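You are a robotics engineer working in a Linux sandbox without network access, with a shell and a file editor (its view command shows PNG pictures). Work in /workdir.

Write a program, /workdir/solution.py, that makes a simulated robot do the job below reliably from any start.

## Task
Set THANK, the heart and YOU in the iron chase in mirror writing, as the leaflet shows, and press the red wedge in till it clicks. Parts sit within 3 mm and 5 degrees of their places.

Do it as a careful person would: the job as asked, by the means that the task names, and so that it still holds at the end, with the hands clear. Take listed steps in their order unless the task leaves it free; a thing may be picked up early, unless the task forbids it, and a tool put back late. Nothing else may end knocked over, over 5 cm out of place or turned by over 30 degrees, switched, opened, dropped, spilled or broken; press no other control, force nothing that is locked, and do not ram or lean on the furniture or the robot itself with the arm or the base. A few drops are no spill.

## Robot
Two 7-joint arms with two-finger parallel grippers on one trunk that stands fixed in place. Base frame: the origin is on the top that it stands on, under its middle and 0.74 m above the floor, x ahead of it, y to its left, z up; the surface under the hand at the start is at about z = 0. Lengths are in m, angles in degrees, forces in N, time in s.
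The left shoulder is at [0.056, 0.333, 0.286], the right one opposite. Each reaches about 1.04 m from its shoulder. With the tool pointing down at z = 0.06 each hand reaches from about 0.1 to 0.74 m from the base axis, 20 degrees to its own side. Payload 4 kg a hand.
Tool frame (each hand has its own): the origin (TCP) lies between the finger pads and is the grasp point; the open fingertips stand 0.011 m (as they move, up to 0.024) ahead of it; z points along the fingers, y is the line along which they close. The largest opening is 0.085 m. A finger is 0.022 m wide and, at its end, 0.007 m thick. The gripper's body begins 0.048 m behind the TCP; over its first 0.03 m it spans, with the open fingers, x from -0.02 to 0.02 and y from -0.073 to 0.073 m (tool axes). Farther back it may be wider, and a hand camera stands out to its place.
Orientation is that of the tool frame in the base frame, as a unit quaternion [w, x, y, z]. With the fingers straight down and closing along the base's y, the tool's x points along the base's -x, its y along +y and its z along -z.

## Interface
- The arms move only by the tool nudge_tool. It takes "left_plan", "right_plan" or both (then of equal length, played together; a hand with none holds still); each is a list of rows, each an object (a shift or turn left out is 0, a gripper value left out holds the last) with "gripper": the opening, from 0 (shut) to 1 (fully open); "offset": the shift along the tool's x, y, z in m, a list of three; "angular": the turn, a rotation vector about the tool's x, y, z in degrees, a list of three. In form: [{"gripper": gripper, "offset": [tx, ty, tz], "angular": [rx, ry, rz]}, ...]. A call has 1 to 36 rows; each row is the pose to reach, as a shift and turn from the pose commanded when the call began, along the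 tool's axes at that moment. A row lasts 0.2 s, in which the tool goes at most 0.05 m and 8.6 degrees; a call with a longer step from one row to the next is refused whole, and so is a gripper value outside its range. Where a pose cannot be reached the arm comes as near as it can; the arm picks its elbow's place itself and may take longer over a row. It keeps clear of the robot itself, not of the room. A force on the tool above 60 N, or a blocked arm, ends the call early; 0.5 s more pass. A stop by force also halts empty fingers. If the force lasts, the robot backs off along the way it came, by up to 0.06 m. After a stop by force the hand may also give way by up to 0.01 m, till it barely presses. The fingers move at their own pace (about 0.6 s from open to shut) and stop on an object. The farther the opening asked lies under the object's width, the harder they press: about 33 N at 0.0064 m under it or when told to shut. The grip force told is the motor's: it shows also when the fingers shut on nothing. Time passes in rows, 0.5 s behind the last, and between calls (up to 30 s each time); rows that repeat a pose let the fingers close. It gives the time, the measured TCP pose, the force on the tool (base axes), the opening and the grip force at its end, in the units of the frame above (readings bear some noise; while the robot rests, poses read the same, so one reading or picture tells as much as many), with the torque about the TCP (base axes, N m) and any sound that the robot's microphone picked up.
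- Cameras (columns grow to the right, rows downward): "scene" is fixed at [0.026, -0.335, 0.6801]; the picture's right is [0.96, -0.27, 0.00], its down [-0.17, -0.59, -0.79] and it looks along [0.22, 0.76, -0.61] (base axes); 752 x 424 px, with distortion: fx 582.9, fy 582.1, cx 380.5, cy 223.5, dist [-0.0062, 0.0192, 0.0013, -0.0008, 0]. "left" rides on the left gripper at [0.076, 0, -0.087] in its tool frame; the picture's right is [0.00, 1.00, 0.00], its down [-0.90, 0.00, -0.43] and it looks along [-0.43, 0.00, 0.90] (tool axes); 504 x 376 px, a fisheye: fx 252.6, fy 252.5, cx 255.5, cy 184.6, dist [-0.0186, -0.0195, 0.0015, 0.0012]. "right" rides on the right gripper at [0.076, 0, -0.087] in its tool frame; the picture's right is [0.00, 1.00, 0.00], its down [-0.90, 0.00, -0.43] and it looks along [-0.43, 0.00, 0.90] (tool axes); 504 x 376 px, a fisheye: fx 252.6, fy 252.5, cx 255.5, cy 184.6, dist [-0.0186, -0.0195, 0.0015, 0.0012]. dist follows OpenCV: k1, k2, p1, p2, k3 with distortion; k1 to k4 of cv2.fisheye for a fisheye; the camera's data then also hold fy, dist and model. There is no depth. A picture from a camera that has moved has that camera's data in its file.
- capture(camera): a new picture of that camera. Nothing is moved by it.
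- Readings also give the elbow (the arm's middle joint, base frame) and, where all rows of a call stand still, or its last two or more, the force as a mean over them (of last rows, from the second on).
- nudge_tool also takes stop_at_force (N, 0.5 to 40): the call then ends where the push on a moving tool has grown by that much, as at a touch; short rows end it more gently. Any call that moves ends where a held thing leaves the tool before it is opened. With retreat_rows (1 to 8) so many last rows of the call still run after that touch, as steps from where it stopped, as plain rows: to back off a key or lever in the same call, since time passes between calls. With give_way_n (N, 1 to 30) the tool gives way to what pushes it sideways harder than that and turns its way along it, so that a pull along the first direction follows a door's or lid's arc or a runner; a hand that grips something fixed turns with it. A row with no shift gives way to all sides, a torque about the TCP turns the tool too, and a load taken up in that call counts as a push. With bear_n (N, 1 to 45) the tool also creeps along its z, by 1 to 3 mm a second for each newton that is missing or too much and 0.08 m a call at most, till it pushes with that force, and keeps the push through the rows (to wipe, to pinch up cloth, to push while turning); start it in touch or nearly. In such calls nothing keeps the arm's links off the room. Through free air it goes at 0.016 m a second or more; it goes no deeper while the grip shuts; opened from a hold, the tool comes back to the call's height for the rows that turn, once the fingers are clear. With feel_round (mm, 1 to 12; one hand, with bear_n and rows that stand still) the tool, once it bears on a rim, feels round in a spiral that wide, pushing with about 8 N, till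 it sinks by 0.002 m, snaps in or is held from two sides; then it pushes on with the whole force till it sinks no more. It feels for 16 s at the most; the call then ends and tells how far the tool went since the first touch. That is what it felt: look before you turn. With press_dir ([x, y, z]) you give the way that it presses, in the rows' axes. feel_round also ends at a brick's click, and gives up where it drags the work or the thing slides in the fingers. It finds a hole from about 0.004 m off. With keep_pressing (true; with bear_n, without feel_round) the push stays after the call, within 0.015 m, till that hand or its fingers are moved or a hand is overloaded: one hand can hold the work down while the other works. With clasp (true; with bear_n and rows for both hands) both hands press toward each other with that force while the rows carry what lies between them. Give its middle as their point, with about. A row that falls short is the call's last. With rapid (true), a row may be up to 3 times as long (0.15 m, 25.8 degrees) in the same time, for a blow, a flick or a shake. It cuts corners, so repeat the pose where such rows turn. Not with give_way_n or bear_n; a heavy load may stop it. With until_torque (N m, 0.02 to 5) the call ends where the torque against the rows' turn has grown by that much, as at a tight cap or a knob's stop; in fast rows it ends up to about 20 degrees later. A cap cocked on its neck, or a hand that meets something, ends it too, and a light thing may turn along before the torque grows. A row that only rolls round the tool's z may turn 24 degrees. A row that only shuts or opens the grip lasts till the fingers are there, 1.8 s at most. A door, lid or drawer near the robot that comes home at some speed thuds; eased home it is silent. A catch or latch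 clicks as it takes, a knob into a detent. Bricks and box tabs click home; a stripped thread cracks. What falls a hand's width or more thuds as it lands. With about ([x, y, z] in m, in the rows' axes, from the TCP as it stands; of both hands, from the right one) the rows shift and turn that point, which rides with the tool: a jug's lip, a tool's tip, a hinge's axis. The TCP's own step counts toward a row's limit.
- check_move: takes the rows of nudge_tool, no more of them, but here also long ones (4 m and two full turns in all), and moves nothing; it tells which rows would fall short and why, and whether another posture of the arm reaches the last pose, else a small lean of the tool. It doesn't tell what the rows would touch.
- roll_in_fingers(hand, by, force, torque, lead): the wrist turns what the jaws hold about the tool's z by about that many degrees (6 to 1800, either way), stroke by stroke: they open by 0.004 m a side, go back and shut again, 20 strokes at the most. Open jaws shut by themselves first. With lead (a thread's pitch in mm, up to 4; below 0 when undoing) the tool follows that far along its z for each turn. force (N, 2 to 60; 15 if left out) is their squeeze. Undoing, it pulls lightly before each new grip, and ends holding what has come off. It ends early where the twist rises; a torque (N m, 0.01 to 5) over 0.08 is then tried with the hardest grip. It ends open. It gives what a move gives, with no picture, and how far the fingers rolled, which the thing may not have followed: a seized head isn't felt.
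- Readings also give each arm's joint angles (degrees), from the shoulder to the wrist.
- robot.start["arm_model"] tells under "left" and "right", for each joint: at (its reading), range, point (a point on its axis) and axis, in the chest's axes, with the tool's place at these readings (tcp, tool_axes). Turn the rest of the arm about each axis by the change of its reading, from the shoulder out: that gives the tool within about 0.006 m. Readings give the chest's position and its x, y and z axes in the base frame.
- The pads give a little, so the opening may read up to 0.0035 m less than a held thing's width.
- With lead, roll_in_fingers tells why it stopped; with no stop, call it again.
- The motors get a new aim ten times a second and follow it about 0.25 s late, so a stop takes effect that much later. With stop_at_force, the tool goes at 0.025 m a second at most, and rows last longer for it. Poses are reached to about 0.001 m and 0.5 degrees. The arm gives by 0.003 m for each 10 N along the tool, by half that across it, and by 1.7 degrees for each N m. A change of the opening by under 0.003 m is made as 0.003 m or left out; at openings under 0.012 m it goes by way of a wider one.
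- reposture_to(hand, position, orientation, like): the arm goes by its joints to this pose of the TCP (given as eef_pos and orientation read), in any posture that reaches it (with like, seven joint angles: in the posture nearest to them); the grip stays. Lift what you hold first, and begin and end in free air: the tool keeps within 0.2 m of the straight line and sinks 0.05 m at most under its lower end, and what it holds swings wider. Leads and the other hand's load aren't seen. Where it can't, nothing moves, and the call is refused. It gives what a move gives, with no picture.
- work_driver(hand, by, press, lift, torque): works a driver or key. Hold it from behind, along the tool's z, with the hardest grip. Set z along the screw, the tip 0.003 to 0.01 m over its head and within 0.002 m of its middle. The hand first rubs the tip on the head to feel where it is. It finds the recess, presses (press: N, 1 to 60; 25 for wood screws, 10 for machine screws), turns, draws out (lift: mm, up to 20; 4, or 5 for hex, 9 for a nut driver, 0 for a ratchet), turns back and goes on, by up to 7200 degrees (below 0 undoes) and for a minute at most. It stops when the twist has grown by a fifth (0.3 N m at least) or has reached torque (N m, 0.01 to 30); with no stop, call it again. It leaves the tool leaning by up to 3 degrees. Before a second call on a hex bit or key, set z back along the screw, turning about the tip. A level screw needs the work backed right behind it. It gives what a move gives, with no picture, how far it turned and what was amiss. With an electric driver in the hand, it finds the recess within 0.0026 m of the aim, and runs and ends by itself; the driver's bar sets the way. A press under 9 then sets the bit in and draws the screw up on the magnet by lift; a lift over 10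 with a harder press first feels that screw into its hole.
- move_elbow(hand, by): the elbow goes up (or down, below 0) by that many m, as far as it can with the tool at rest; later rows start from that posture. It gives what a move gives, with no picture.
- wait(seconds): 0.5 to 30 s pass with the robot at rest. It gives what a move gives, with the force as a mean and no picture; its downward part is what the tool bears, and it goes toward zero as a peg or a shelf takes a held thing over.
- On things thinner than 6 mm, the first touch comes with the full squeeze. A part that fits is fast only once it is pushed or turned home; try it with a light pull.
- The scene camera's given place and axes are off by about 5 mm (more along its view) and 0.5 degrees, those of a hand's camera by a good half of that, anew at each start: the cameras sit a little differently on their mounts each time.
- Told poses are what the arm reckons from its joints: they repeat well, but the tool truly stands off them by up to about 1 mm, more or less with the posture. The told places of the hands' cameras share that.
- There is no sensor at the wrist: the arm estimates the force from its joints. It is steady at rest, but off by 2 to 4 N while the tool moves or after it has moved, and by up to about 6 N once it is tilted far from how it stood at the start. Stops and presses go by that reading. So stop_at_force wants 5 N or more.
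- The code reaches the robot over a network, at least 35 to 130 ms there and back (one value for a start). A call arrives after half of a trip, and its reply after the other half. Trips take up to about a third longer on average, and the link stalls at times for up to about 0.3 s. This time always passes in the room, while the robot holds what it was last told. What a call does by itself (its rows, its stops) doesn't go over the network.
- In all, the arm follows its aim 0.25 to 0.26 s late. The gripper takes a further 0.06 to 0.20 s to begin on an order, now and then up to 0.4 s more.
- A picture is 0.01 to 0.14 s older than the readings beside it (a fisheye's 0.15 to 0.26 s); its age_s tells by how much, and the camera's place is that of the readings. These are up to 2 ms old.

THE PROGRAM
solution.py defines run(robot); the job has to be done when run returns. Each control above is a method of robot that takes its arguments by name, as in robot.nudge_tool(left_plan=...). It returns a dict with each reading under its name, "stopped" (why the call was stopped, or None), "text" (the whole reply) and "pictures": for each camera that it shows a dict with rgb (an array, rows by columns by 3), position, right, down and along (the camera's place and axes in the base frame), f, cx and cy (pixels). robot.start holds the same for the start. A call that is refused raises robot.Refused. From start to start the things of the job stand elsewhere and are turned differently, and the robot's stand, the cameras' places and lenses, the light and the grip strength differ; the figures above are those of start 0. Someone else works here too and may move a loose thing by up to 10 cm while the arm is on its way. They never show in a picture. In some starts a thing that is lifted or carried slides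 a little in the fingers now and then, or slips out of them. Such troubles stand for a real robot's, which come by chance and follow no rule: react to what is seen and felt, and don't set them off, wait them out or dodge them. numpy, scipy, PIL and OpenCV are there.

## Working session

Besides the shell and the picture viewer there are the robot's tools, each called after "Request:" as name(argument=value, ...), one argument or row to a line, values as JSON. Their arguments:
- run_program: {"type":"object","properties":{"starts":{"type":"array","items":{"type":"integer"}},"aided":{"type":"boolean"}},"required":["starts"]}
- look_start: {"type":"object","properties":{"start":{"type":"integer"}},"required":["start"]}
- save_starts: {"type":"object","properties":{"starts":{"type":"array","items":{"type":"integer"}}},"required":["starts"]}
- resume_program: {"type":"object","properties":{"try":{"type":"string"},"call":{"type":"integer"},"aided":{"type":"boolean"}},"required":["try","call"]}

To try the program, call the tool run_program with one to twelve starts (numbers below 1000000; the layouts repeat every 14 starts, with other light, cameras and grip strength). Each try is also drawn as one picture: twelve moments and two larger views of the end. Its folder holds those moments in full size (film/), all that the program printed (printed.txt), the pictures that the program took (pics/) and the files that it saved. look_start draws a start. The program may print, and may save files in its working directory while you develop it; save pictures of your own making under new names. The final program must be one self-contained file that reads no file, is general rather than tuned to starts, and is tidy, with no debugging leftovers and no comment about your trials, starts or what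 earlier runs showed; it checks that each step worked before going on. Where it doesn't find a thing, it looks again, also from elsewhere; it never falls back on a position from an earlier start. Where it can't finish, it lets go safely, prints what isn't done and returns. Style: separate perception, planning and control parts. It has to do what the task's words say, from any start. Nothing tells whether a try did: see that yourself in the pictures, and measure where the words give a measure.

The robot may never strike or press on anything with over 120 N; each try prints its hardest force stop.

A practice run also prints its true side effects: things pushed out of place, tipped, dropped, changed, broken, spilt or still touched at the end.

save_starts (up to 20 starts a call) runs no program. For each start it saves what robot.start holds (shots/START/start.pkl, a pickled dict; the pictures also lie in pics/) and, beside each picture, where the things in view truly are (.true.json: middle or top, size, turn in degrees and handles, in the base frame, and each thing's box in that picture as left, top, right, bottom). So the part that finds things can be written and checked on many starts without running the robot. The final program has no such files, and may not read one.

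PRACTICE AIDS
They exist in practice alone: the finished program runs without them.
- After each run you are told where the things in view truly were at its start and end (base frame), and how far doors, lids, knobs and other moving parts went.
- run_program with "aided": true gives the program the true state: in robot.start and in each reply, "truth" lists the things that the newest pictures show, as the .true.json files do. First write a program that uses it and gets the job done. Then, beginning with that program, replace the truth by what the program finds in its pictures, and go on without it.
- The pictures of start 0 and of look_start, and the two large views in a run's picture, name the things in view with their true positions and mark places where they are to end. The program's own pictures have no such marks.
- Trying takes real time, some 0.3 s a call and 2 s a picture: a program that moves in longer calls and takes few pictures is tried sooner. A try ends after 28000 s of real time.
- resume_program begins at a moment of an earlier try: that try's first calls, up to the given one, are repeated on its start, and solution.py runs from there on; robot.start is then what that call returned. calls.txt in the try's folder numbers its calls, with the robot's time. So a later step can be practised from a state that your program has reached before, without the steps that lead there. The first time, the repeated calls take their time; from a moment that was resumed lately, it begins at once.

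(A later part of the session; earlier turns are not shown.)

```bash
cd /workdir && export OMP_NUM_THREADS=1 OPENBLAS_NUM_THREADS=1; awk '$1>=260 && $1<=290' runs/013_start30/log.txt | cut -c1-140 | sed 's/stopped in row.*//'; grep -h "identify: heart" runs/013_*/log.txt | awk -F'miss' '{print $1, substr($2,1,4)}' | grep -v "L9 \|L14 " | awk '{print $3,$4,$5,$(NF-2),$(NF-1),$NF}' | sort | uniq | awk 'NR%4==0' | head -24; echo; grep -h "hold:" runs/013_*/log.txt | awk '{split($NF,a,"/"); if (a[1]<0.7*a[2]) print}' | head -30
```

```text
260 confirm: K d[-0.5, -0.8, -0.0] r[0.0, -0.0, 1.0] miss0.05 vis0.95
260 identify: K[261.0, 60.0, 20.0] up[-0.0, 0.0, 1.0] y-120 L9 n2 miss0.05 rival N 4.82
266 picked: K err[-0.4, 0.2, 0.0] short0.6 w18.0
269 gone: K[261.0, 61.0, 20.0] up[-0.0, -0.0, 1.0] y-120 L9 [0.17]
269 identify: K[274.0, 121.0, 20.0] up[0.0, 0.0, 1.0] y-127 L9 n1 miss0.02 rival Y 13.28
269 action: --- K pieces hH?wSYEUTHANK
269 step: K[274.0, 121.0, 20.0] up[0.0, 0.0, 1.0] y-127 L9 right w28 tilt 0>0 to K[256.0, 290.0, 25.0] up[0.0, 0.0, 1.0] y-90 L14
272 confirm: K d[0.6, 0.5, 0.0] r[0.0, 0.0, 0.1] miss0.02 vis0.95
272 identify: K[274.0, 121.0, 20.0] up[0.0, 0.0, 1.0] y-127 L9 n2 miss0.03 rival Y 10.34
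278 picked: K err[0.2, 0.0, 0.8] short0.8 w28.1
281 hold: K d[-0.5, 0.0, -0.4] r[0.0, -0.3, -0.0] cost 26/32
281 chase: d[-0.5, -0.1, 0.0] r[0.0, 0.0, -0.0] share0.80
285 over rim: err[0.9, 0.3, 0.8] a0.3 F[0.2, -0.1, 0.9] [] 
286 entry: err[0.8, 0.2, 0.8] a0.3 F[0.9, -0.8, 2.6] [0.0, 0.0025] 
288 slid: err[0.8, -0.0, 1.0] a0.3 F[1.2, 0.1, 0.3] [] 
heart[239.0, -183.0, 14.0] L0 n1 0.52
heart[242.0, -174.0, 14.0] L0 n1 0.41
heart[246.0, -174.0, 14.0] L0 n1 0.59

162 hold: H d[-0.8, 0.0, 0.6] r[-0.0, -0.5, -0.0] cost 22/36
215 hold: A d[-1.8, -0.0, -1.6] r[0.0, 0.4, 0.0] cost 63/104
220 hold: A d[1.2, -0.0, 1.0] r[-0.0, 1.0, -0.0] cost 42/83
241 hold: A d[-1.6, -0.0, -1.1] r[-0.0, 2.6, 0.0] cost 35/72
294 hold: N d[0.0, 0.0, -0.0] r[0.0, 6.3, -0.0] cost 18/36
323 hold: N d[1.2, -0.0, -0.9] r[-0.0, -2.7, -0.0] cost 31/80
103 hold: T d[-1.4, 0.0, -1.0] r[-0.0, -4.2, -0.0] cost 41/103
280 hold: A d[-0.7, -0.0, 1.0] r[0.0, 3.5, 0.0] cost 25/43
96 hold: T d[-1.2, 0.0, -0.8] r[0.0, -0.9, -0.0] cost 11/41
306 hold: heart d[0.2, -0.0, 0.1] r[-0.0, 12.6, 0.0] cost 42/67
309 hold: heart d[-0.9, -0.0, -0.6] r[0.0, -9.9, 0.0] cost 34/64
358 hold: Y d[0.0, -0.1, -0.1] r[-10.9, 0.0, -0.0] cost 18/36
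383 hold: Y d[-1.5, 0.0, -1.0] r[0.0, 2.2, 0.0] cost 41/94
504 hold: O d[-1.5, 0.0, -0.8] r[-0.0, 1.1, 0.0] cost 23/69
532 hold: U d[-1.1, -0.0, -0.6] r[-0.0, 1.4, -0.0] cost 19/40
99 hold: T d[-1.4, -0.0, -1.0] r[-0.0, -5.5, 0.0] cost 50/126
119 hold: T d[-0.9, -0.0, -0.6] r[0.0, -2.8, -0.0] cost 36/54
122 hold: H d[-0.5, -0.0, 0.4] r[0.0, 1.6, -0.0] cost 12/18
212 hold: N d[-0.9, -0.0, -0.6] r[-0.0, 4.3, 0.0] cost 37/62
250 hold: K d[0.1, -0.0, -0.1] r[0.0, -5.5, -0.0] cost 15/25
386 hold: heart d[-2.2, -0.0, -1.5] r[0.0, -13.2, 0.0] cost 118/186
390 hold: heart d[2.2, 0.0, 0.8] r[0.0, 25.4, 0.0] cost 25/97
462 hold: Y d[-1.3, -0.0, -0.9] r[0.0, -0.3, 0.0] cost 52/82
525 hold: O d[-1.3, -0.0, -0.7] r[0.0, 1.5, -0.0] cost 28/61
579 hold: O d[0.8, -0.0, -1.1] r[0.0, 23.8, -0.0] cost 34/84
162 hold: H d[0.1, -0.0, 0.1] r[-0.0, 4.1, -0.0] cost 16/24
186 hold: A d[-1.1, 0.0, -0.8] r[0.0, -2.8, -0.0] cost 65/95
217 hold: N d[0.0, 0.6, 1.2] r[0.7, -0.0, -0.0] cost 19/33
270 hold: N d[-1.1, -0.0, 0.5] r[-0.0, -2.4, -0.0] cost 17/40
143 hold: T d[-1.9, -0.0, 1.3] r[0.0, -6.8, -0.0] cost 108/166
```

```bash
cd /workdir && wc -l src/*.py && cat build.py && cat src/a_base.py src/b_a_model.py src/c_view.py
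```

```text
  129 src/a_base.py
   75 src/b_a_model.py
   64 src/b_type.py
  117 src/c_view.py
  199 src/d_fixture.py
  299 src/e_pieces.py
  177 src/f_scene.py
  117 src/g_reach.py
  209 src/h_grasp.py
   96 src/k_arm.py
  476 src/m_job.py
   51 src/z_dev.py
 2009 total
import glob,sys,os,re
FILES=sorted(glob.glob('/workdir/src/*.py'))
def load(g):
    for f in FILES: exec(compile(open(f).read(),f,'exec'),g)
if __name__=='__main__':
    if 'dev' in sys.argv: text=''.join(open(f).read() for f in FILES)
    else: text=''.join(l for f in FILES if 'z_dev' not in f for l in open(f) if not l.rstrip().endswith('# dev'))
    open('/workdir/solution.py','w').write(text); print(len(text.splitlines()),'lines')
"""Sets THANK, the heart and YOU in the iron chase in mirror writing and locks the line with the wedge.

Lengths are in metres, angles in radians unless a name says degrees, poses are in the robot's base frame.
A piece's own frame has x along the line of type, y towards the head of its letter and z out of its face.
"""
import copy
import itertools
import math
from dataclasses import dataclass, field, replace
from functools import cached_property, lru_cache

import cv2
import numpy as np
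from scipy.ndimage import maximum_filter
from scipy.spatial.transform import Rotation

MM = 0.001
DEG = math.pi / 180
UP = np.array([0.0, 0.0, 1.0])

# ======================================================================================================
# Geometry
# ======================================================================================================


def turn(vector):
    """Rotation matrix of a rotation vector."""
    return cv2.Rodrigues(np.asarray(vector, float))[0]


def turn_vector(matrix):
    return Rotation.from_matrix(matrix).as_rotvec()


def about_z(angle):
    return turn(UP * angle)


def unit(vector):
    return vector / (np.linalg.norm(vector, axis=-1, keepdims=True) + 1e-12)


def wrap(angle):
    return (angle + math.pi) % (2 * math.pi) - math.pi


def direction_of(bearing, slope):
    """The unit vector that is tipped off the vertical by slope, towards that bearing."""
    return about_z(bearing) @ (math.sin(slope), 0, math.cos(slope))


def angle_between(a, b):
    return math.acos(np.clip(unit(a) @ unit(b), -1, 1))


class Pose:
    """A rigid frame: origin p and axes R (as columns)."""

    def __init__(self, p=(0, 0, 0), R=np.eye(3)):
        self.p, self.R = np.array(p, float), np.array(R, float)

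    @staticmethod
    def flat(x, y, yaw, z=0.0):
        return Pose((x, y, z), about_z(yaw))

    def __mul__(self, other):
        return Pose(self.p + self.R @ other.p, self.R @ other.R)

    def inverse(self):
        return Pose(-self.R.T @ self.p, self.R.T)

    def to_world(self, points):
        return np.asarray(points) @ self.R.T + self.p

    def to_local(self, points):
        return (np.asarray(points) - self.p) @ self.R

    def shifted(self, shift):
        return Pose(self.p + shift, self.R)

    def stepped(self, step):
        """Shifted by step[:3] and turned by step[3:], both along its own axes."""
        return self * Pose(step[:3], turn(step[3:]))

    @property
    def yaw(self):
        return math.atan2(self.R[1, 0], self.R[0, 0])

    def angle_to(self, other):
        return math.acos(np.clip((np.trace(self.R.T @ other.R) - 1) / 2, -1, 1))


def near(a, b, distance, angle):
    return np.linalg.norm(a.p - b.p) < distance and a.angle_to(b) < angle


CORNERS = np.array(list(itertools.product((-1.0, 1.0), repeat=3)))


class Box:
    def __init__(self, pose, half):
        self.pose, self.half = pose, np.array(half, float)

    def moved(self, frame):
        return Box(frame * self.pose, self.half)

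    def grown(self, margin):
        return Box(self.pose, self.half + margin)

    def corners(self):
        return self.pose.to_world(CORNERS * self.half)

    def distance(self, points):
        """Signed distance of points from the surface, below 0 inside."""
        q = np.abs(self.pose.to_local(points)) - self.half
        return np.linalg.norm(np.maximum(q, 0), axis=-1) + np.minimum(q.max(axis=-1), 0)

    def hit(self, origin, rays):
        """How far along each ray the box is met; infinite for a miss."""
        o, d = self.pose.to_local(origin), rays @ self.pose.R + 1e-12
        a, b = (-self.half - o) / d, (self.half - o) / d
        near, far = np.minimum(a, b).max(axis=-1), np.maximum(a, b).min(axis=-1)
        return np.where((near < far) & (near > 0), near, np.inf)


def hidden(eye, points, boxes):
    """Whether any of the boxes stands between the eye and each point."""
    rays = points - eye
    return np.any([box.hit(eye, rays) < 1 for box in boxes] + [np.zeros(points.shape[:-1], bool)], axis=0)


# ======================================================================================================
# The shapes of the things and of the hand
# ======================================================================================================

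BOARD_HALF = np.array([310, 120]) * MM
MAT_HALF = np.array([304, 114]) * MM
MAT_GRID = 25.4 * MM
BOARD_TOP = 9 * MM

CHASE_HALF = np.array([119.5, 26.5]) * MM  # the chase's x runs from the wedge's end to the start of the line
CHANNEL_HALF = np.array([107.5, 14.5]) * MM
CHASE_FLOOR = BOARD_TOP + 5 * MM
CHASE_RIM = BOARD_TOP + 16 * MM

PAGE_WIDTH, PAGE_LENGTH, PAGE_LEAN = 420 * MM, 315 * MM, 33 * DEG

CAMERA_ON_TOOL = np.array([76, 0, -87]) * MM
FULL_OPENING = 85 * MM
PAD_HALF_WIDTH = 11 * MM


def span(x, y, z):
    """The box between these limits, given in millimetres."""
    low, high = np.sort([x, y, z], axis=1).T * MM
    return Box(Pose((low + high) / 2), (high - low) / 2)


def tip_advance(opening):
    """How far the fingertips stand ahead of the TCP."""
    return np.interp(opening / MM, (0, 28, 42, 64.5, 85), (23.7, 23.3, 22.0, 17.6, 10.6)) * MM


def gripper_boxes(opening):
    """Pads, their backs, the links and the palm, in the tool frame."""
    gap, tip = opening / 2 / MM, tip_advance(opening) / MM
    parts = ((11, gap, gap + 7, tip - 38, tip), (11, gap + 7, gap + 13, tip - 45, tip - 6),
             (19, gap - 3, min(gap + 32, 76), -50, tip - 41))
    return [span((-x, x), (s * inner, s * outer), z) for x, inner, outer, *z in parts for s in (-1, 1)] + [
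        span((-20, 20), (-74, 74), (-100, -46))]


def hand_boxes(opening):
    """The gripper with the wrist, the connector, the camera and its housing."""
    return gripper_boxes(opening) + [
        span((-40, 40), (-40, 40), (-350, -95)), span((-56, -20), (-30, 30), (-125, -83)),
        span((20, 100), (-17, 17), (-117, -83)), span((30, 77), (-46, 46), (-175, -145))]


TABLE = span((-1000, 1000), (-1000, 1000), (-100, 0))
ROBOT_BOXES = [span((-120, 75), (-50, 50), (0, 90)), span((-20, 20), (-20, 20), (0, 900))] + [
    span((20, 100), (y - 40, y + 40), (0, 340)) for y in (-330, 330)]


def chase_boxes(chase):
    (x, y), (inner_x, inner_y) = CHASE_HALF / MM, CHANNEL_HALF / MM
    z = (BOARD_TOP / MM, CHASE_RIM / MM)
    walls = [span((-x, x), (s * inner_y, s * y), z) for s in (-1, 1)]
    ends = [span((s * inner_x, s * x), (-y, y), z) for s in (-1, 1)]
    return [box.moved(chase) for box in walls + ends + [span((-x, x), (-y, y), (z[0], CHASE_FLOOR / MM))]]


def board_box(board):
    return Box(board.shifted(UP * BOARD_TOP / 2), (*BOARD_HALF, BOARD_TOP / 2))


def page_frame(leaflet):
    """The leaflet's page: z runs up it from the middle of its foot, x into it."""
    return leaflet * Pose(R=turn((0, PAGE_LEAN, 0)))


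def leaflet_box(leaflet):
    side = PAGE_WIDTH / 2 / MM + 3
    return span((-3, 20), (-side, side), (0, PAGE_LENGTH / MM)).moved(page_frame(leaflet))


# ======================================================================================================
# Perception: pictures
# ======================================================================================================

MAT_RATIOS = np.array([-0.55, 0.18])  # log(red / green) and log(green / blue) of the mat in white light
WOOD_WARMTH = ((0, 12, 40, 80, 130, 180, 215, 255), (6, 11, 30, 48, 66, 54, 38, 24))  # View.warm of wood by brightness


def ramp(x, low, high):
    return np.clip((x - low) / (high - low), 0, 1)


class View:
    """One picture. mount is the camera's offset from its told place, shared by all views of that camera."""

    def __init__(self, picture, mount, hand=(), load=()):
        self.rgb, self.mount, self.hand, self.load = picture["rgb"], mount, list(hand), list(load)
        u, _, vt = np.linalg.svd(np.stack([picture[k] for k in ("right", "down", "along")], axis=1))
        self.told = Pose(picture["position"], u @ vt)
        self.focal = np.array([picture["f"], picture.get("fy", picture["f"])])
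        self.centre = np.array([picture["cx"], picture["cy"]])
        self.dist = np.r_[picture.get("dist", []), np.zeros(5)]
        self.fisheye = picture.get("model") == "fisheye"

    @property
    def pose(self):
        return self.told.stepped(self.mount)

    def project(self, points, pose=None):
        q, k = (pose or self.pose).to_local(points), self.dist
        if self.fisheye:
            r = np.hypot(q[..., 0], q[..., 1]) + 1e-12
            a = np.minimum(np.arctan2(r, q[..., 2]), 1.5)
            s = a * a
            xy = q[..., :2] * (a * (1 + s * (k[0] + s * (k[1] + s * (k[2] + s * k[3])))) / r)[..., None]
        else:
            xy = np.clip(q[..., :2] / np.maximum(q[..., 2:], 1e-3), -1.2, 1.2)
            x, y = xy[..., 0], xy[..., 1]
            s = x * x + y * y
            skew = np.stack([2 * k[2] * x * y + k[3] * (s + 2 * x * x), 2 * k[3] * x * y + k[2] * (s + 2 * y * y)], -1)
            xy = xy * (1 + s * (k[0] + s * (k[1] + s * k[4])))[..., None] + skew
        return xy * self.focal + self.centre

    @staticmethod
    def sample(image, pixels, outside=0):
        pixels = pixels.astype(np.float32)
        if pixels.ndim == 2:
            return View.sample(image, pixels[None], outside)[0]
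        return cv2.remap(image, pixels, None, cv2.INTER_LINEAR, borderValue=outside)

    def shows(self, points, margin=3 * MM):
        """Whether these points lie in the picture and aren't hidden by the camera's hand or what that holds."""
        pose, pixels = self.pose, self.project(points)
        inside = ((pixels > 3) & (pixels < np.array(self.rgb.shape[1::-1]) - 4)).all(axis=-1)
        inside &= unit(points - pose.p) @ pose.R[:, 2] > 0.57
        return inside & ~hidden(pose.p, points, [box.grown(margin) for box in self.hand + self.load])

    def values(self, image, points, margin=3 * MM):
        """The image's values at these points; NaN where they don't show."""
        return np.where(self.shows(points, margin), self.sample(image, self.project(points)), np.nan)

    @cached_property
    def brightness(self):
        return cv2.cvtColor(self.rgb.astype(np.float32), cv2.COLOR_RGB2GRAY)

    @cached_property
    def tints(self):
        """Red minus green and green minus blue, with the camera's colour cast taken out."""
        rgb = cv2.GaussianBlur(self.rgb.astype(np.float32), (0, 0), 0.6)
        ratios, lit = -np.diff(np.log(rgb + 4), axis=-1), (self.brightness > 55) & (self.brightness < 190)
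        cast, mat = np.zeros(2), lit & (ratios[..., 0] < -0.33) & (ratios[..., 1] > 0)
        if mat.sum() > 500:
            cast = np.clip(np.median(ratios[mat], axis=0) - MAT_RATIOS, -0.15, 0.15)
        grey = lit & (np.abs(ratios - cast) < 0.09).all(axis=-1)
        if grey.sum() > 8000:
            cast = np.median(ratios[grey], axis=0)
        return -np.diff(rgb * np.exp([-cast[0], 0, cast[1]]).astype(np.float32), axis=-1)

    @cached_property
    def warm(self):
        """A mix of the tints that is 0 on all greys and on the mat, and grows with the light on wood and on red."""
        return np.maximum(self.tints @ np.float32([0.39, 1]), 0) * (1 - self.burnt)

    @cached_property
    def burnt(self):
        """Where glare or over-exposure has left no colour."""
        return ramp(cv2.GaussianBlur(self.rgb.min(axis=-1).astype(np.float32), (0, 0), 1), 185, 215)

    @cached_property
    def full_warmth(self):
        """How warm wood would be at each pixel's brightness."""
        return np.interp(cv2.GaussianBlur(self.brightness, (0, 0), 1.3), *WOOD_WARMTH).astype(np.float32)

    @cached_property
    def green(self):
        return ramp(-self.tints[..., 0] / (self.brightness + 6), 0.14, 0.28)

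    @cached_property
    def red(self):
        return ramp(self.tints @ np.float32([1, -1.4]) / (self.full_warmth + 3), 0.3, 0.9) * (1 - self.burnt)

    @cached_property
    def wood(self):
        return ramp(self.warm / self.full_warmth, 0.22, 0.72) * (1 - self.red)


def ground_grid(frame, half, step):
    """Points on the frame's plane, as an image whose columns run along its x."""
    x, y = (np.arange(-round(h / step), round(h / step) + 1) * step for h in half)
    return frame.to_world(np.stack(np.broadcast_arrays(x[None], y[:, None], 0.0), axis=-1))


def best_of(views, image_name, points):
    """The highest value that any view has at each point; NaN where none shows it."""
    return np.fmax.reduce([view.values(getattr(view, image_name), points) for view in views])
```

```bash
cd /workdir && cat src/d_fixture.py
```

```text
# ======================================================================================================
# Perception: board, chase and the cameras' mounts
# ======================================================================================================


def find_board(views):
    """The board as the large green rectangle on the table, with its y away from the robot; None if not all seen."""
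    step = 4 * MM
    points = ground_grid(Pose((0.35, 0, BOARD_TOP)), (0.45, 0.9), step)
    green = cv2.morphologyEx(np.uint8(best_of(views, "green", points) > 0.5), cv2.MORPH_OPEN, np.ones((3, 3)))
    count, labels, stats, _ = cv2.connectedComponentsWithStats(green)
    if count < 2:
        return None
    mat = points[labels == 1 + stats[1:, cv2.CC_STAT_AREA].argmax()]
    centre, size, degrees = cv2.minAreaRect(np.float32(mat[:, :2]))
    if np.abs(np.sort(size)[::-1] - 2 * MAT_HALF).max() > 35 * MM:
        return None
    yaw = (degrees + 90 * (size[1] > size[0])) * DEG
    return Pose.flat(*centre, yaw if math.sin(yaw) < 0 else yaw + math.pi)


def find_chase(views, board):
    """The chase as the bar that hides the mat, turned by its red marks; None if there is no such bar."""
    step = 3 * MM
    points = ground_grid(board.shifted(UP * (CHASE_RIM + BOARD_TOP) / 2), MAT_HALF, step)
    covered = np.float32(np.nan_to_num(1 - 2 * best_of(views, "green", points)))
    best = (0.55, None)
    for yaw in np.arange(0, 180, 2) * DEG:
        gap = Box(Pose.flat(0, 0, yaw), (*CHASE_HALF, 1)).distance(ground_grid(Pose(), (0.135, 0.135), step))
        bar, ring = gap < 0, (gap > 0) & (gap < 12 * MM)
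        score = cv2.filter2D(covered, -1, np.float32(bar / bar.sum() - ring / ring.sum()) / 2,
                             borderType=cv2.BORDER_CONSTANT)
        if score.max() > best[0]:
            best = (score.max(), Pose.flat(*points.reshape(-1, 3)[score.argmax()][:2], board.yaw + yaw))
    if best[1] is None:
        return None
    ways = [best[1], best[1] * Pose.flat(0, 0, math.pi)]
    marks = [np.nansum(best_of(views, "red", ground_grid(way * Pose((-0.098, 0, 0.02)), (0.012, 0.024), step)))
             for way in ways]
    return ways[np.argmax(marks)] if max(marks) > 2 * min(marks) + 3 else None


def find_leaflet(views, board):
    """The middle of the foot of the pale page that leans back behind the board, with x the way it leans."""
    up, across = np.linspace(0.01, 0.2, 20), np.linspace(-1, 1, 21) * (PAGE_WIDTH / 2 - 5 * MM)
    rim = np.array([(0, s * PAGE_WIDTH / 2, z) for s in (-1, 1) for z in up] + [(0, y, 3 * MM) for y in across])
    outward = np.array([(0, s, 0) for s in (-1, 1) for _ in up] + [(0, 0, -1)] * len(across))

    def contrast(foot, band):
        page = page_frame(foot)
        inner, outer = (page.to_world(rim + k * band * outward) for k in (-1, 1))
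        steps = np.concatenate([np.log((view.values(view.brightness, inner) + 10)
                                       / (view.values(view.brightness, outer) + 10)) for view in views])
        return np.nansum(np.clip(steps, -0.5, 0.5))

    behind = board * Pose.flat(0, BOARD_HALF[1], math.pi / 2)
    foot = max((behind * Pose.flat(x, y, 0) for x in np.arange(0, 0.1, 0.015) for y in np.arange(-0.24, 0.25, 0.02)),
               key=lambda foot: contrast(foot, 15 * MM))
    for band in (12 * MM, 8 * MM, 5 * MM, 3 * MM, 3 * MM):
        foot = max((foot * Pose.flat(*np.multiply(move, band * np.array([0.6, 0.6, 3])))
                    for move in itertools.product((0, -1, 1), repeat=3)), key=lambda foot: contrast(foot, band))
    return foot


def line_samples(across_x, across_y, half, z, step):
    """Points with in-plane normals on lines of constant x and of constant y that span +-half."""
    points, normals = [], []
    for axis, places in enumerate((across_x, across_y)):
        reach = half[1 - axis] - 3 * MM
        for place in places:
            for t in np.linspace(-reach, reach, max(4, int(2 * reach / step))):
                points.append((place, t, z) if axis == 0 else (t, place, z))
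                normals.append(np.eye(3)[axis] * (-1 if place < 0 else 1))
    return np.array(points), np.array(normals)


def rectangle_samples(half, z, step):
    return line_samples((-half[0], half[0]), (-half[1], half[1]), half, z, step)


MAT_EDGE = rectangle_samples(MAT_HALF, BOARD_TOP, 8 * MM)
MAT_LINES = line_samples(np.arange(-11, 12) * MAT_GRID, np.arange(-4, 5) * MAT_GRID, MAT_HALF, BOARD_TOP, 11 * MM)
CHASE_OUTER = rectangle_samples(CHASE_HALF, CHASE_RIM, 4 * MM)
CHASE_INNER = rectangle_samples(CHANNEL_HALF, CHASE_RIM, 4 * MM)


@dataclass
class Edges:
    """Model points of the board or the chase, and where in a view their edges were found."""
    view: View
    points: np.ndarray
    pixels: np.ndarray
    normals: np.ndarray
    sought: int

    def errors(self, body_pose):
        return ((self.view.project(body_pose.to_world(self.points)) - self.pixels) * self.normals).sum(axis=1)


def find_edges(view, pose, samples, kind, reach, wanted):
    """Searches across each sample for a bright line ("ridge"), a step up along its normal ("rise") or any "step"."""
    points, normals = samples
    world, outward = pose.to_world(points), normals @ pose.R.T
    pixels = view.project(world)
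    keep = view.shows(world) & (np.linalg.norm(world - view.pose.p, axis=1) < 0.42)
    keep &= wanted(world, outward)
    if not keep.any():
        return Edges(view, points[keep], pixels[keep], pixels[keep], 0)
    points, world, outward, pixels = points[keep], world[keep], outward[keep], pixels[keep]
    along = unit(view.project(world + MM * np.cross(UP, outward)) - pixels)
    across = along[:, ::-1] * (-1, 1)
    across *= np.sign(((view.project(world + MM * outward) - pixels) * across).sum(axis=1))[:, None]
    offsets = np.arange(-reach - 2, reach + 2.1, 0.5)
    line = pixels[:, None] + offsets[:, None] * across[:, None]
    profile = sum(view.sample(view.brightness, line + k * along[:, None]) for k in range(-3, 4)) / 7
    if kind == "ridge":
        sides = np.stack([profile[:, :-8], profile[:, 8:]])
        response, least = profile[:, 4:-4] - sides.mean(axis=0), 1.5 + 0.6 * np.ptp(sides, axis=0)
    else:
        response = profile[:, 6:-2] - profile[:, 2:-6]
        response, least = np.abs(response) if kind == "step" else response, np.full(response.shape, 7)
    rows, best = np.arange(len(points)), response.argmax(axis=1)
    peak = np.clip(best, 1, response.shape[1] - 2)
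    before, top, after = (response[rows, peak + k] for k in (-1, 0, 1))
    good = (peak == best) & (top > least[rows, peak])
    shift = offsets[4:-4][peak] + 0.25 * (before - after) / (before - 2 * top + after - 1e-6)
    return Edges(view, points[good], (pixels + shift[:, None] * across)[good], across[good], len(good))


def board_edges(view, board, reach):
    def on_mat(world, outward, offsets):
        return np.all([view.sample(view.green, view.project(world + k * MM * outward)) > 0.6 for k in offsets], axis=0)

    found = [find_edges(view, board, MAT_EDGE, "rise", reach,
                        lambda world, outward: on_mat(world, outward, (-4 - reach,)))]
    if reach < 6:
        found.append(find_edges(view, board, MAT_LINES, "ridge", reach,
                                lambda world, outward: on_mat(world, outward, (-3, 3))))
    return found


def chase_edges(view, chase, reach, in_front=()):
    eye = view.pose.p

    def in_sight(world, outward):
        return ~hidden(eye, world, [box.grown(2.5 * MM) for box in in_front])

    def clear_of_foot(world, outward):
        """An outer edge is left out where the foot of its wall shows right beside it."""
        gap = np.linalg.norm(view.project(world - UP * (CHASE_RIM - BOARD_TOP)) - view.project(world), axis=1)
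        facing = ((eye - world) * outward).sum(axis=1)
        wide = gap * facing / np.linalg.norm((eye - world)[:, :2], axis=1) > 2 * reach
        return in_sight(world, outward) & ((facing < 0) | wide)

    return [find_edges(view, chase, CHASE_OUTER, "step", reach, clear_of_foot),
            find_edges(view, chase, CHASE_INNER, "rise", reach, in_sight)]


def solve(errors, x, start, spread, scale):
    """Least squares that shrugs off errors well beyond scale and is drawn towards start by 1 per spread."""
    for _ in range(4):
        now = errors(x)
        slope = np.stack([(errors(x + 1e-3 * step) - now) * 1e3 for step in np.diag(spread)], axis=1)
        weighted = slope.T / (1 + (now / scale) ** 2)
        x = x - spread * np.linalg.solve(weighted @ slope + np.eye(len(x)), weighted @ now + (x - start) / spread)
    return x


def calibrate(views, board, mounts):
    """The board, fitted together with the mounts of the cameras that took the views; these are set in place."""
    start = np.r_[board.p[:2], board.yaw, np.zeros(6 * len(mounts))]
    spread = np.r_[0.02, 0.02, 0.1, ([2 * MM, 2 * MM, 4 * MM] + [0.2 * DEG] * 3) * len(mounts)]
    x = np.r_[start[:3], np.ravel(mounts)]

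    def errors(x):
        for mount, value in zip(mounts, x[3:].reshape(-1, 6)):
            mount[:] = value
        return np.concatenate([e.errors(Pose.flat(*x[:3])) for e in edges])

    for reach in (14, 10, 7, 4, 2.5, 2):
        edges = [e for view in views for e in board_edges(view, Pose.flat(*x[:3]), reach)]
        x = solve(errors, x, start, spread, reach / 5)
        misses = np.abs(errors(x))
    return Pose.flat(*x[:3]) if len(misses) > 400 and np.median(misses) < 0.6 else None


def fit_chase(views, chase, in_front, reaches, spread):
    """The chase fitted to the edges of its rim, and the share of the visible rim that was found there."""
    start = x = np.r_[chase.p[:2], chase.yaw]

    def errors(x):
        return np.concatenate([e.errors(Pose.flat(*x)) for e in edges])

    for reach in reaches:
        edges = [e for view in views for e in chase_edges(view, Pose.flat(*x), reach, in_front)]
        x = solve(errors, x, start, np.array([spread, spread, 10 * spread]), reach / 5)
    return Pose.flat(*x), (np.abs(errors(x)) < 1).sum() / max(20, sum(e.sought for e in edges))
```

```bash
cd /workdir && cat src/e_pieces.py
```

```text
# ======================================================================================================
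# Perception: the pieces, by drawing their shapes and comparing that with the pictures
# ======================================================================================================

PATCH_REACH, PATCH_STEP, OVERSAMPLING = 29 * MM, 1 * MM, 3
PATCH_SIZE = 2 * round(PATCH_REACH / PATCH_STEP) + 1
LAYERS = (255 * np.eye(4)).tolist()
DISC = cv2.getStructuringElement(cv2.MORPH_ELLIPSE, (9, 9))
CUBE_TURNS = Rotation.create_group("O").as_matrix().round()
TURNS_BETWEEN = [about_z(yaw * DEG) for yaw in range(0, 360, 18) if yaw % 90]
FREE, FLAT = np.eye(6), np.eye(6)[[0, 1, 5]]
PROBE = np.array([0.6 * MM] * 3 + [2.5 * DEG] * 3)


class Surroundings:
    """What may hide a piece, what it may rest on, and what has a piece's colours without being it."""

    def __init__(self, board, chase, leaflet, others=()):
        self.board, self.chase, self.others = board, chase, list(others)
        self.supports = [board_box(board)] + chase_boxes(chase) + self.others
        self.marks = span((-110, -87), (-25, 25), (CHASE_FLOOR / MM, CHASE_RIM / MM)).moved(chase)
        self.solids = self.supports + ROBOT_BOXES + [leaflet_box(leaflet)]
        self.coloured = [box.grown(1.5 * MM) for box in self.others] + [leaflet_box(leaflet).grown(4 * MM)]

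    def lookalikes(self, eye, rays):
        """For wood and for red, the rays that end on something else of that colour."""
        on_top = self.board.to_local(eye + rays * ((BOARD_TOP - eye[2]) / rays[..., 2:]))
        border = (self.supports[0].grown(1.5 * MM).hit(eye, rays) < np.inf) & (
            np.abs(on_top[..., :2]) > MAT_HALF - 1.5 * MM).any(axis=-1)
        both = hidden(eye, eye + 10 * rays, self.coloured)
        return np.stack([both | border, both | (self.marks.hit(eye, rays) < np.inf)], axis=-1)

    def height_over(self, points):
        """How far these points could sink before the first of them rests on something."""
        sky, floor = points * (1, 1, 0) + UP, np.zeros(len(points))
        for box in self.supports:
            if box.distance(points[0]) < 45 * MM:
                floor = np.maximum(floor, 1 - Box(box.pose, box.half - (MM, MM, 0)).hit(sky, -UP))
        return (points[:, 2] - floor).min()

    def beyond_edges(self, point):
        """For board and chase, how far the point lies outside its nearest edge, and which way that edge faces."""
        for frame, half in ((self.board, BOARD_HALF), (self.chase, CHASE_HALF)):
            local = frame.to_local(point)[:2]
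            axis = (np.abs(local) - half).argmax()
            yield abs(local[axis]) - half[axis], frame.R[:, axis] * np.sign(local[axis])

    def levels(self, point):
        """The heights at which a piece near this point could lie flat."""
        (board, _), (chase, _) = self.beyond_edges(point)
        fixed = ((0, board > 0), (BOARD_TOP, board < 8 * MM and chase > 0), (CHASE_RIM, chase < 8 * MM),
                 (CHASE_FLOOR, chase < 0))
        return [level for level, possible in fixed if possible] + [
            box.corners()[:, 2].max() for box in self.others if np.linalg.norm((box.pose.p - point)[:2]) < 16 * MM]

    def leanings(self, point):
        """The directions in which a piece near this point could lean off an edge or off another piece."""
        (board, off_board), (chase, off_chase) = self.beyond_edges(point)
        across = self.chase.R[:, 1]
        ways = [off_board] * int(-12 * MM < board < 24 * MM) + [off_chase] * int(-12 * MM < chase < 24 * MM)
        ways += [across, -across] * int(chase < -8 * MM)
        return ways + [unit((point - box.pose.p) * (1, 1, 0)) for box in self.others if box.distance(point) < 14 * MM]


class Patch:
    """What one view shows round one piece, as a pinhole camera aimed at it would see that. Three layers tell how
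    warm each place is, whether it has a piece's colour and whether it is red. Anything may show where there is a
    lookalike behind; a fourth layer charges for such places, so that a fit gains nothing by uncovering them."""

    def __init__(self, view, near, surroundings):
        eye, centre = view.pose.p, near.pose.p
        along = unit(centre - eye)
        right = unit(np.cross(view.pose.R[:, 1], along))
        self.view, self.distance = view, np.linalg.norm(centre - eye)
        self.frame = Pose(eye, np.stack([right, np.cross(along, right), along], axis=1))
        points = ground_grid(Pose(centre, self.frame.R), (PATCH_REACH, PATCH_REACH), PATCH_STEP)
        pixels, rays = view.project(points), points - eye
        depth = near.hit(eye, rays)
        own = depth < np.inf
        covered = hidden(eye, eye + rays * np.where(own, depth, 0)[..., None], surroundings.solids)
        usable = view.shows(eye + rays * np.where(own, depth, 1)[..., None], 2 * MM)
        usable &= cv2.dilate(np.uint8(covered), np.ones((3, 3))) == 0
        clear = usable * (1 - view.sample(view.burnt, pixels))
        self.visible, self.worth = clear[own].mean(), min(1, 0.18 / self.distance)
        self.blur = math.hypot(self.distance / 200, 0.4 * MM) / PATCH_STEP
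        warm, wood, red = (view.sample(image, pixels) for image in (view.warm, view.wood, view.red))
        lit, lookalike = ramp(view.sample(view.brightness, pixels), 10, 40), surroundings.lookalikes(eye, rays)
        alike, sure = lookalike.any(axis=-1), warm[own & usable & (wood + red > 0.7)]
        scale = max(np.percentile(sure, 75), 8) if len(sure) > 40 else 30

        def layers(*images):
            return np.float32(np.stack(np.broadcast_arrays(*images), axis=-1)).reshape(-1, 4)

        self.seen = layers(warm / scale, wood + red, red, 0)
        self.background = self.seen * layers(alike, alike, lookalike[..., 1], 0) + np.float32([0, 0, 0, 1])
        self.weight = layers(clear, 0.4 * clear * lit, 0.4 * clear * lit, 0.28 * clear * own * alike) * self.worth

    def outline(self, points):
        """Places on the oversampled canvas, in sixteenths of a pixel."""
        q = self.frame.to_local(points)
        at = (q[..., :2] / q[..., 2:] * self.distance + PATCH_REACH) / PATCH_STEP
        return np.int32(((at + 0.5) * OVERSAMPLING - 0.5) * 16)

    def draw(self, shape, pose):
        """How much of each pixel is filled by the sides across x, y and z and by the raised face or the chamfers."""
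        canvas = np.zeros((PATCH_SIZE * OVERSAMPLING, PATCH_SIZE * OVERSAMPLING, 4), np.uint8)
        eye, body = pose.to_local(self.frame.p), self.outline(pose.to_world(shape.body))
        sides = [(cv2.convexHull(body[corners]), axis) for axis, sign, place, corners in shape.sides
                 if sign * (eye[axis] - place) > 0]
        extra = self.outline(pose.to_world(shape.face)) if shape.face.size else [cv2.convexHull(body)]
        extra = [(polygon, 3) for polygon in extra]
        for polygon, layer in sides + extra if shape.face.size and eye[2] > shape.half[2] - RELIEF else extra + sides:
            cv2.fillPoly(canvas, [polygon], LAYERS[layer], shift=4)
        drawn = cv2.resize(canvas, (PATCH_SIZE, PATCH_SIZE), interpolation=cv2.INTER_AREA) * np.float32(1 / 255)
        return cv2.GaussianBlur(drawn, (0, 0), self.blur).reshape(-1, 4)

    def errors(self, shape, pose, blur=0.0):
        """Drawn minus seen. Each side is given the light that suits it best; a black face has no warmth."""
        drawn = self.draw(shape, pose)
        errors = (1 - drawn @ np.ones((4, 1), np.float32)) * self.background - self.seen
        lit = drawn[:, :3 + int(shape.redness[3])]
        weighted = (lit * self.weight[:, :1]).T
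        light = np.linalg.solve(weighted @ lit + 3 * np.eye(len(weighted)), 3 * 0.8 - weighted @ errors[:, 0])
        errors[:, 0] += lit @ np.float32(np.clip(light, 0.12, 1.6))
        errors[:, 1] += drawn @ np.float32([1, 1, 1, shape.redness[3]])
        errors[:, 1] += (1 - shape.redness[3]) * drawn[:, 3] * np.minimum(self.seen[:, 1], 0.6)
        errors[:, 2] += drawn @ shape.redness
        errors *= self.weight
        return (cv2.GaussianBlur(errors.reshape(PATCH_SIZE, -1, 4), (0, 0), blur) if blur else errors).ravel()

    def lacks(self, fit):
        """Whether enough of the place of this fit is in sight to tell that the piece isn't there."""
        body = self.draw(fit.shape, fit.pose)[:, :3].sum(axis=1) * self.weight[:, 1] / (0.4 * self.worth)
        return body.sum() > 150 and body @ self.seen[:, 1] < 0.3 * body.sum()


def patches_of(views, near, surroundings, count=4):
    """The best few views of a place, from as different directions as there are."""
    centre = near.pose.p
    patches = [Patch(view, near, surroundings) for view in views
               if np.linalg.norm(view.pose.p - centre) < 0.36 and view.shows(centre[None], -3 * MM)[0]]
    patches, chosen = [patch for patch in patches if patch.visible > 0.45], []

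    def use(patch):
        apart = min([angle_between(patch.frame.R[:, 2], other.frame.R[:, 2]) for other in chosen] + [40 * DEG])
        return patch.visible / patch.distance ** 2 * (apart + 5 * DEG)

    while patches and len(chosen) < count:
        chosen.append(max(patches, key=use))
        patches.remove(chosen[-1])
    return chosen


@dataclass
class Fit:
    shape: Shape
    pose: Pose
    cost: float = math.inf
    level: float = None  # the height of what it lies flat on; None for a piece that leans

    @property
    def box(self):
        return Box(self.pose, self.shape.half)

    @property
    def lean(self):
        """How far the piece is from lying flat on one of its sides."""
        return math.acos(min(1, np.abs(self.pose.R[2]).max()))

    @property
    def doubt(self):
        """The cost, raised for positions that are rare or have more ways to match by chance."""
        leaning = 1 if self.level is not None else 1.15 if self.lean > 9 * DEG else 1.6
        return self.cost * leaning * (1.15 if self.pose.R[2, 2] < -0.7 else 1)

    def twins(self):
        """The poses in which the piece looks just the same."""
        return [self.pose] + [self.pose * Pose.flat(0, 0, math.pi)] * (self.shape.name in SAME_TURNED_ROUND)

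    def agrees_with(self, other):
        return self.shape is other.shape and any(pose.angle_to(other.pose) < 40 * DEG for pose in self.twins())


def mismatch(patches, shape, pose, blur=0.0):
    return np.concatenate([patch.errors(shape, pose, blur) for patch in patches])


def missed_share(patches, fit):
    """The errors of a fit as a share of all that there is to explain."""
    errors = mismatch(patches, fit.shape, fit.pose).reshape(-1, 4)
    seen = np.concatenate([patch.weight * (patch.seen - patch.background * (
        1 - patch.draw(fit.shape, fit.pose).sum(axis=1, keepdims=True))) for patch in patches])
    return np.square(errors[:, :3]).sum() / (np.square(seen[:, :3]).sum() + 1)


def refine(patches, shape, pose, freedoms, surroundings=None, rounds=6, blur=0.0):
    """Moves a shape along the freedoms (shifts and turns in base axes) until it matches the patches best.
    With surroundings it is also held to rest on them."""

    def moved(pose, amounts):
        step = amounts @ freedoms * PROBE
        return Pose(pose.p + step[:3], turn(step[3:]) @ pose.R)

    def errors(pose):
        gap = surroundings.height_over(pose.to_world(shape.skin)) if surroundings else 0.0
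        return np.r_[mismatch(patches, shape, pose, blur), np.clip(gap / MM, -6, 6)]

    now, probes = errors(pose), np.eye(len(freedoms))
    for _ in range(rounds):
        slope = np.stack([errors(moved(pose, probe)) - errors(moved(pose, -probe)) for probe in probes]) / 2
        step = -np.linalg.solve(slope @ slope.T + 0.05 * probes, slope @ now)
        step /= max(1, np.abs(step).max() / 4)
        tried = [(errors(moved(pose, k * step)), k) for k in (0.4, 1, 2)]
        after, k = min(tried, key=lambda result: result[0] @ result[0])
        if after @ after > 0.998 * (now @ now):
            break
        pose, now = moved(pose, k * step), after
    return Fit(shape, pose, float(now @ now))


def laid_flat(shape, pose, level):
    """The nearest pose in which the shape lies flat at that level."""
    axis = np.abs(pose.R[2]).argmax()
    up = pose.R[:, axis] * np.sign(pose.R[2, axis])
    return Pose((*pose.p[:2], level + shape.half[axis]), turn(unit(np.cross(up, UP)) * angle_between(up, UP)) @ pose.R)


def fitted(patches, shape, pose, level, surroundings, **options):
    """A fit that lies flat at the level or, with none, leans as it likes."""
    if level is None:
        return refine(patches, shape, pose, FREE, surroundings, **options)
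    return replace(refine(patches, shape, laid_flat(shape, pose, level), FLAT, **options), level=level)


def rough_fits(patches, centre, surroundings):
    """Fits of a plain block that fills the same outlines: one for each level and one for each way of leaning."""
    filled = [copy.copy(patch) for patch in patches]
    for patch in filled:
        solid = cv2.morphologyEx(patch.seen.reshape(PATCH_SIZE, -1, 4), cv2.MORPH_CLOSE, DISC).reshape(-1, 4)
        patch.seen = solid * np.float32([1, 1, 0, 0])
        patch.background = np.maximum(patch.seen * (patch.background[:, 1:2] != 0), np.float32([0, 0, 0, 1]))
    yaws, fits = [about_z(yaw * DEG) for yaw in (0, 30, 60)], []
    for level in surroundings.levels(centre):
        fits.append([fitted(filled, PLAIN_BLOCK, Pose(centre, R), level, surroundings, rounds=8, blur=1.5) for R in yaws])
    for way in surroundings.leanings(centre):
        tip = turn(np.cross(UP, way) * 25 * DEG)
        freedoms = np.vstack([FREE[:3], np.r_[0, 0, 0, tip[:, 2]]])
        fits.append([refine(filled, PLAIN_BLOCK, Pose(centre, tip @ R), freedoms, surroundings, 8, 1.5) for R in yaws])
    return [min(tries, key=lambda fit: fit.cost) for tries in fits]


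def best_round(patches, fit, turns, count, surroundings):
    """The best few fits of any shape that has the middle of this fit and is turned from it by one of the turns."""
    middle, guesses = fit.pose * Pose(fit.shape.middle), []
    for shape, R in itertools.product(SHAPES.values(), turns):
        pose = middle * Pose(R=R) * Pose(-shape.middle)
        guesses.append((shape, pose if fit.level is None else laid_flat(shape, pose, fit.level)))
    guesses.sort(key=lambda guess: np.square(mismatch(patches, *guess, 1.5)).sum())
    return [fitted(patches, *guess, fit.level, surroundings) for guess in guesses[:count]]


def rivals(patches, fit, surroundings):
    """The best fits in the same place: several with the face the same way, one with it on each other side."""
    fits = best_round(patches, fit, [R for R in CUBE_TURNS if R[2, 2] == 1], 6, surroundings)
    for normal in np.vstack([np.eye(3)[:2], -np.eye(3)]):
        fits += best_round(patches, fit, [R for R in CUBE_TURNS if R[:, 2] @ normal == 1], 1, surroundings)
    return fits


def recognise(patches, centre, surroundings):
    """Fits of the likeliest shapes in their likeliest positions."""
    fits, roughs = [], rough_fits(patches, centre, surroundings)
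    for rough in roughs:
        if rough.cost < 1.8 * min(other.cost for other in roughs):
            fits += best_round(patches, rough, list(CUBE_TURNS) + TURNS_BETWEEN, 5, surroundings)
    best = min(fits, key=lambda fit: fit.doubt)
    fits += [fitted(patches, best.shape, best.pose, level, surroundings)
             for level in surroundings.levels(best.pose.p) if level != best.level]
    return fits + rivals(patches, min(fits, key=lambda fit: fit.doubt), surroundings)


def piece_spots(views, surroundings):
    """Places on and round the board that have a piece's colours in all views and aren't explained otherwise."""
    step = 3 * MM
    points = ground_grid(surroundings.board.shifted(UP * 17 * MM), BOARD_HALF + 0.12, step)
    votes, voters = np.zeros(points.shape[:2]), np.zeros(points.shape[:2])
    for view in views:
        eye, pixels = view.pose.p, view.project(points)
        colours = np.stack([view.sample(view.wood, pixels), view.sample(view.red, pixels)], axis=-1)
        explained = surroundings.lookalikes(eye, points - eye)
        weight = (view.shows(points) & ~hidden(eye, points, ROBOT_BOXES) & ~explained.all(axis=-1)) * ramp(
            -np.linalg.norm(points - eye, axis=-1), -0.4, -0.2)
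        votes += weight * cv2.morphologyEx((colours * ~explained).max(axis=-1), cv2.MORPH_CLOSE, np.ones((3, 3)))
        voters += weight * ~explained[..., 0]
    score = cv2.GaussianBlur(votes, (0, 0), 1.7) / (cv2.GaussianBlur(voters, (0, 0), 1.7) + 0.15)
    peaks = (score == maximum_filter(score, 11)) & (score > 0.42)
    return list(points[peaks][np.argsort(-score[peaks])])
```

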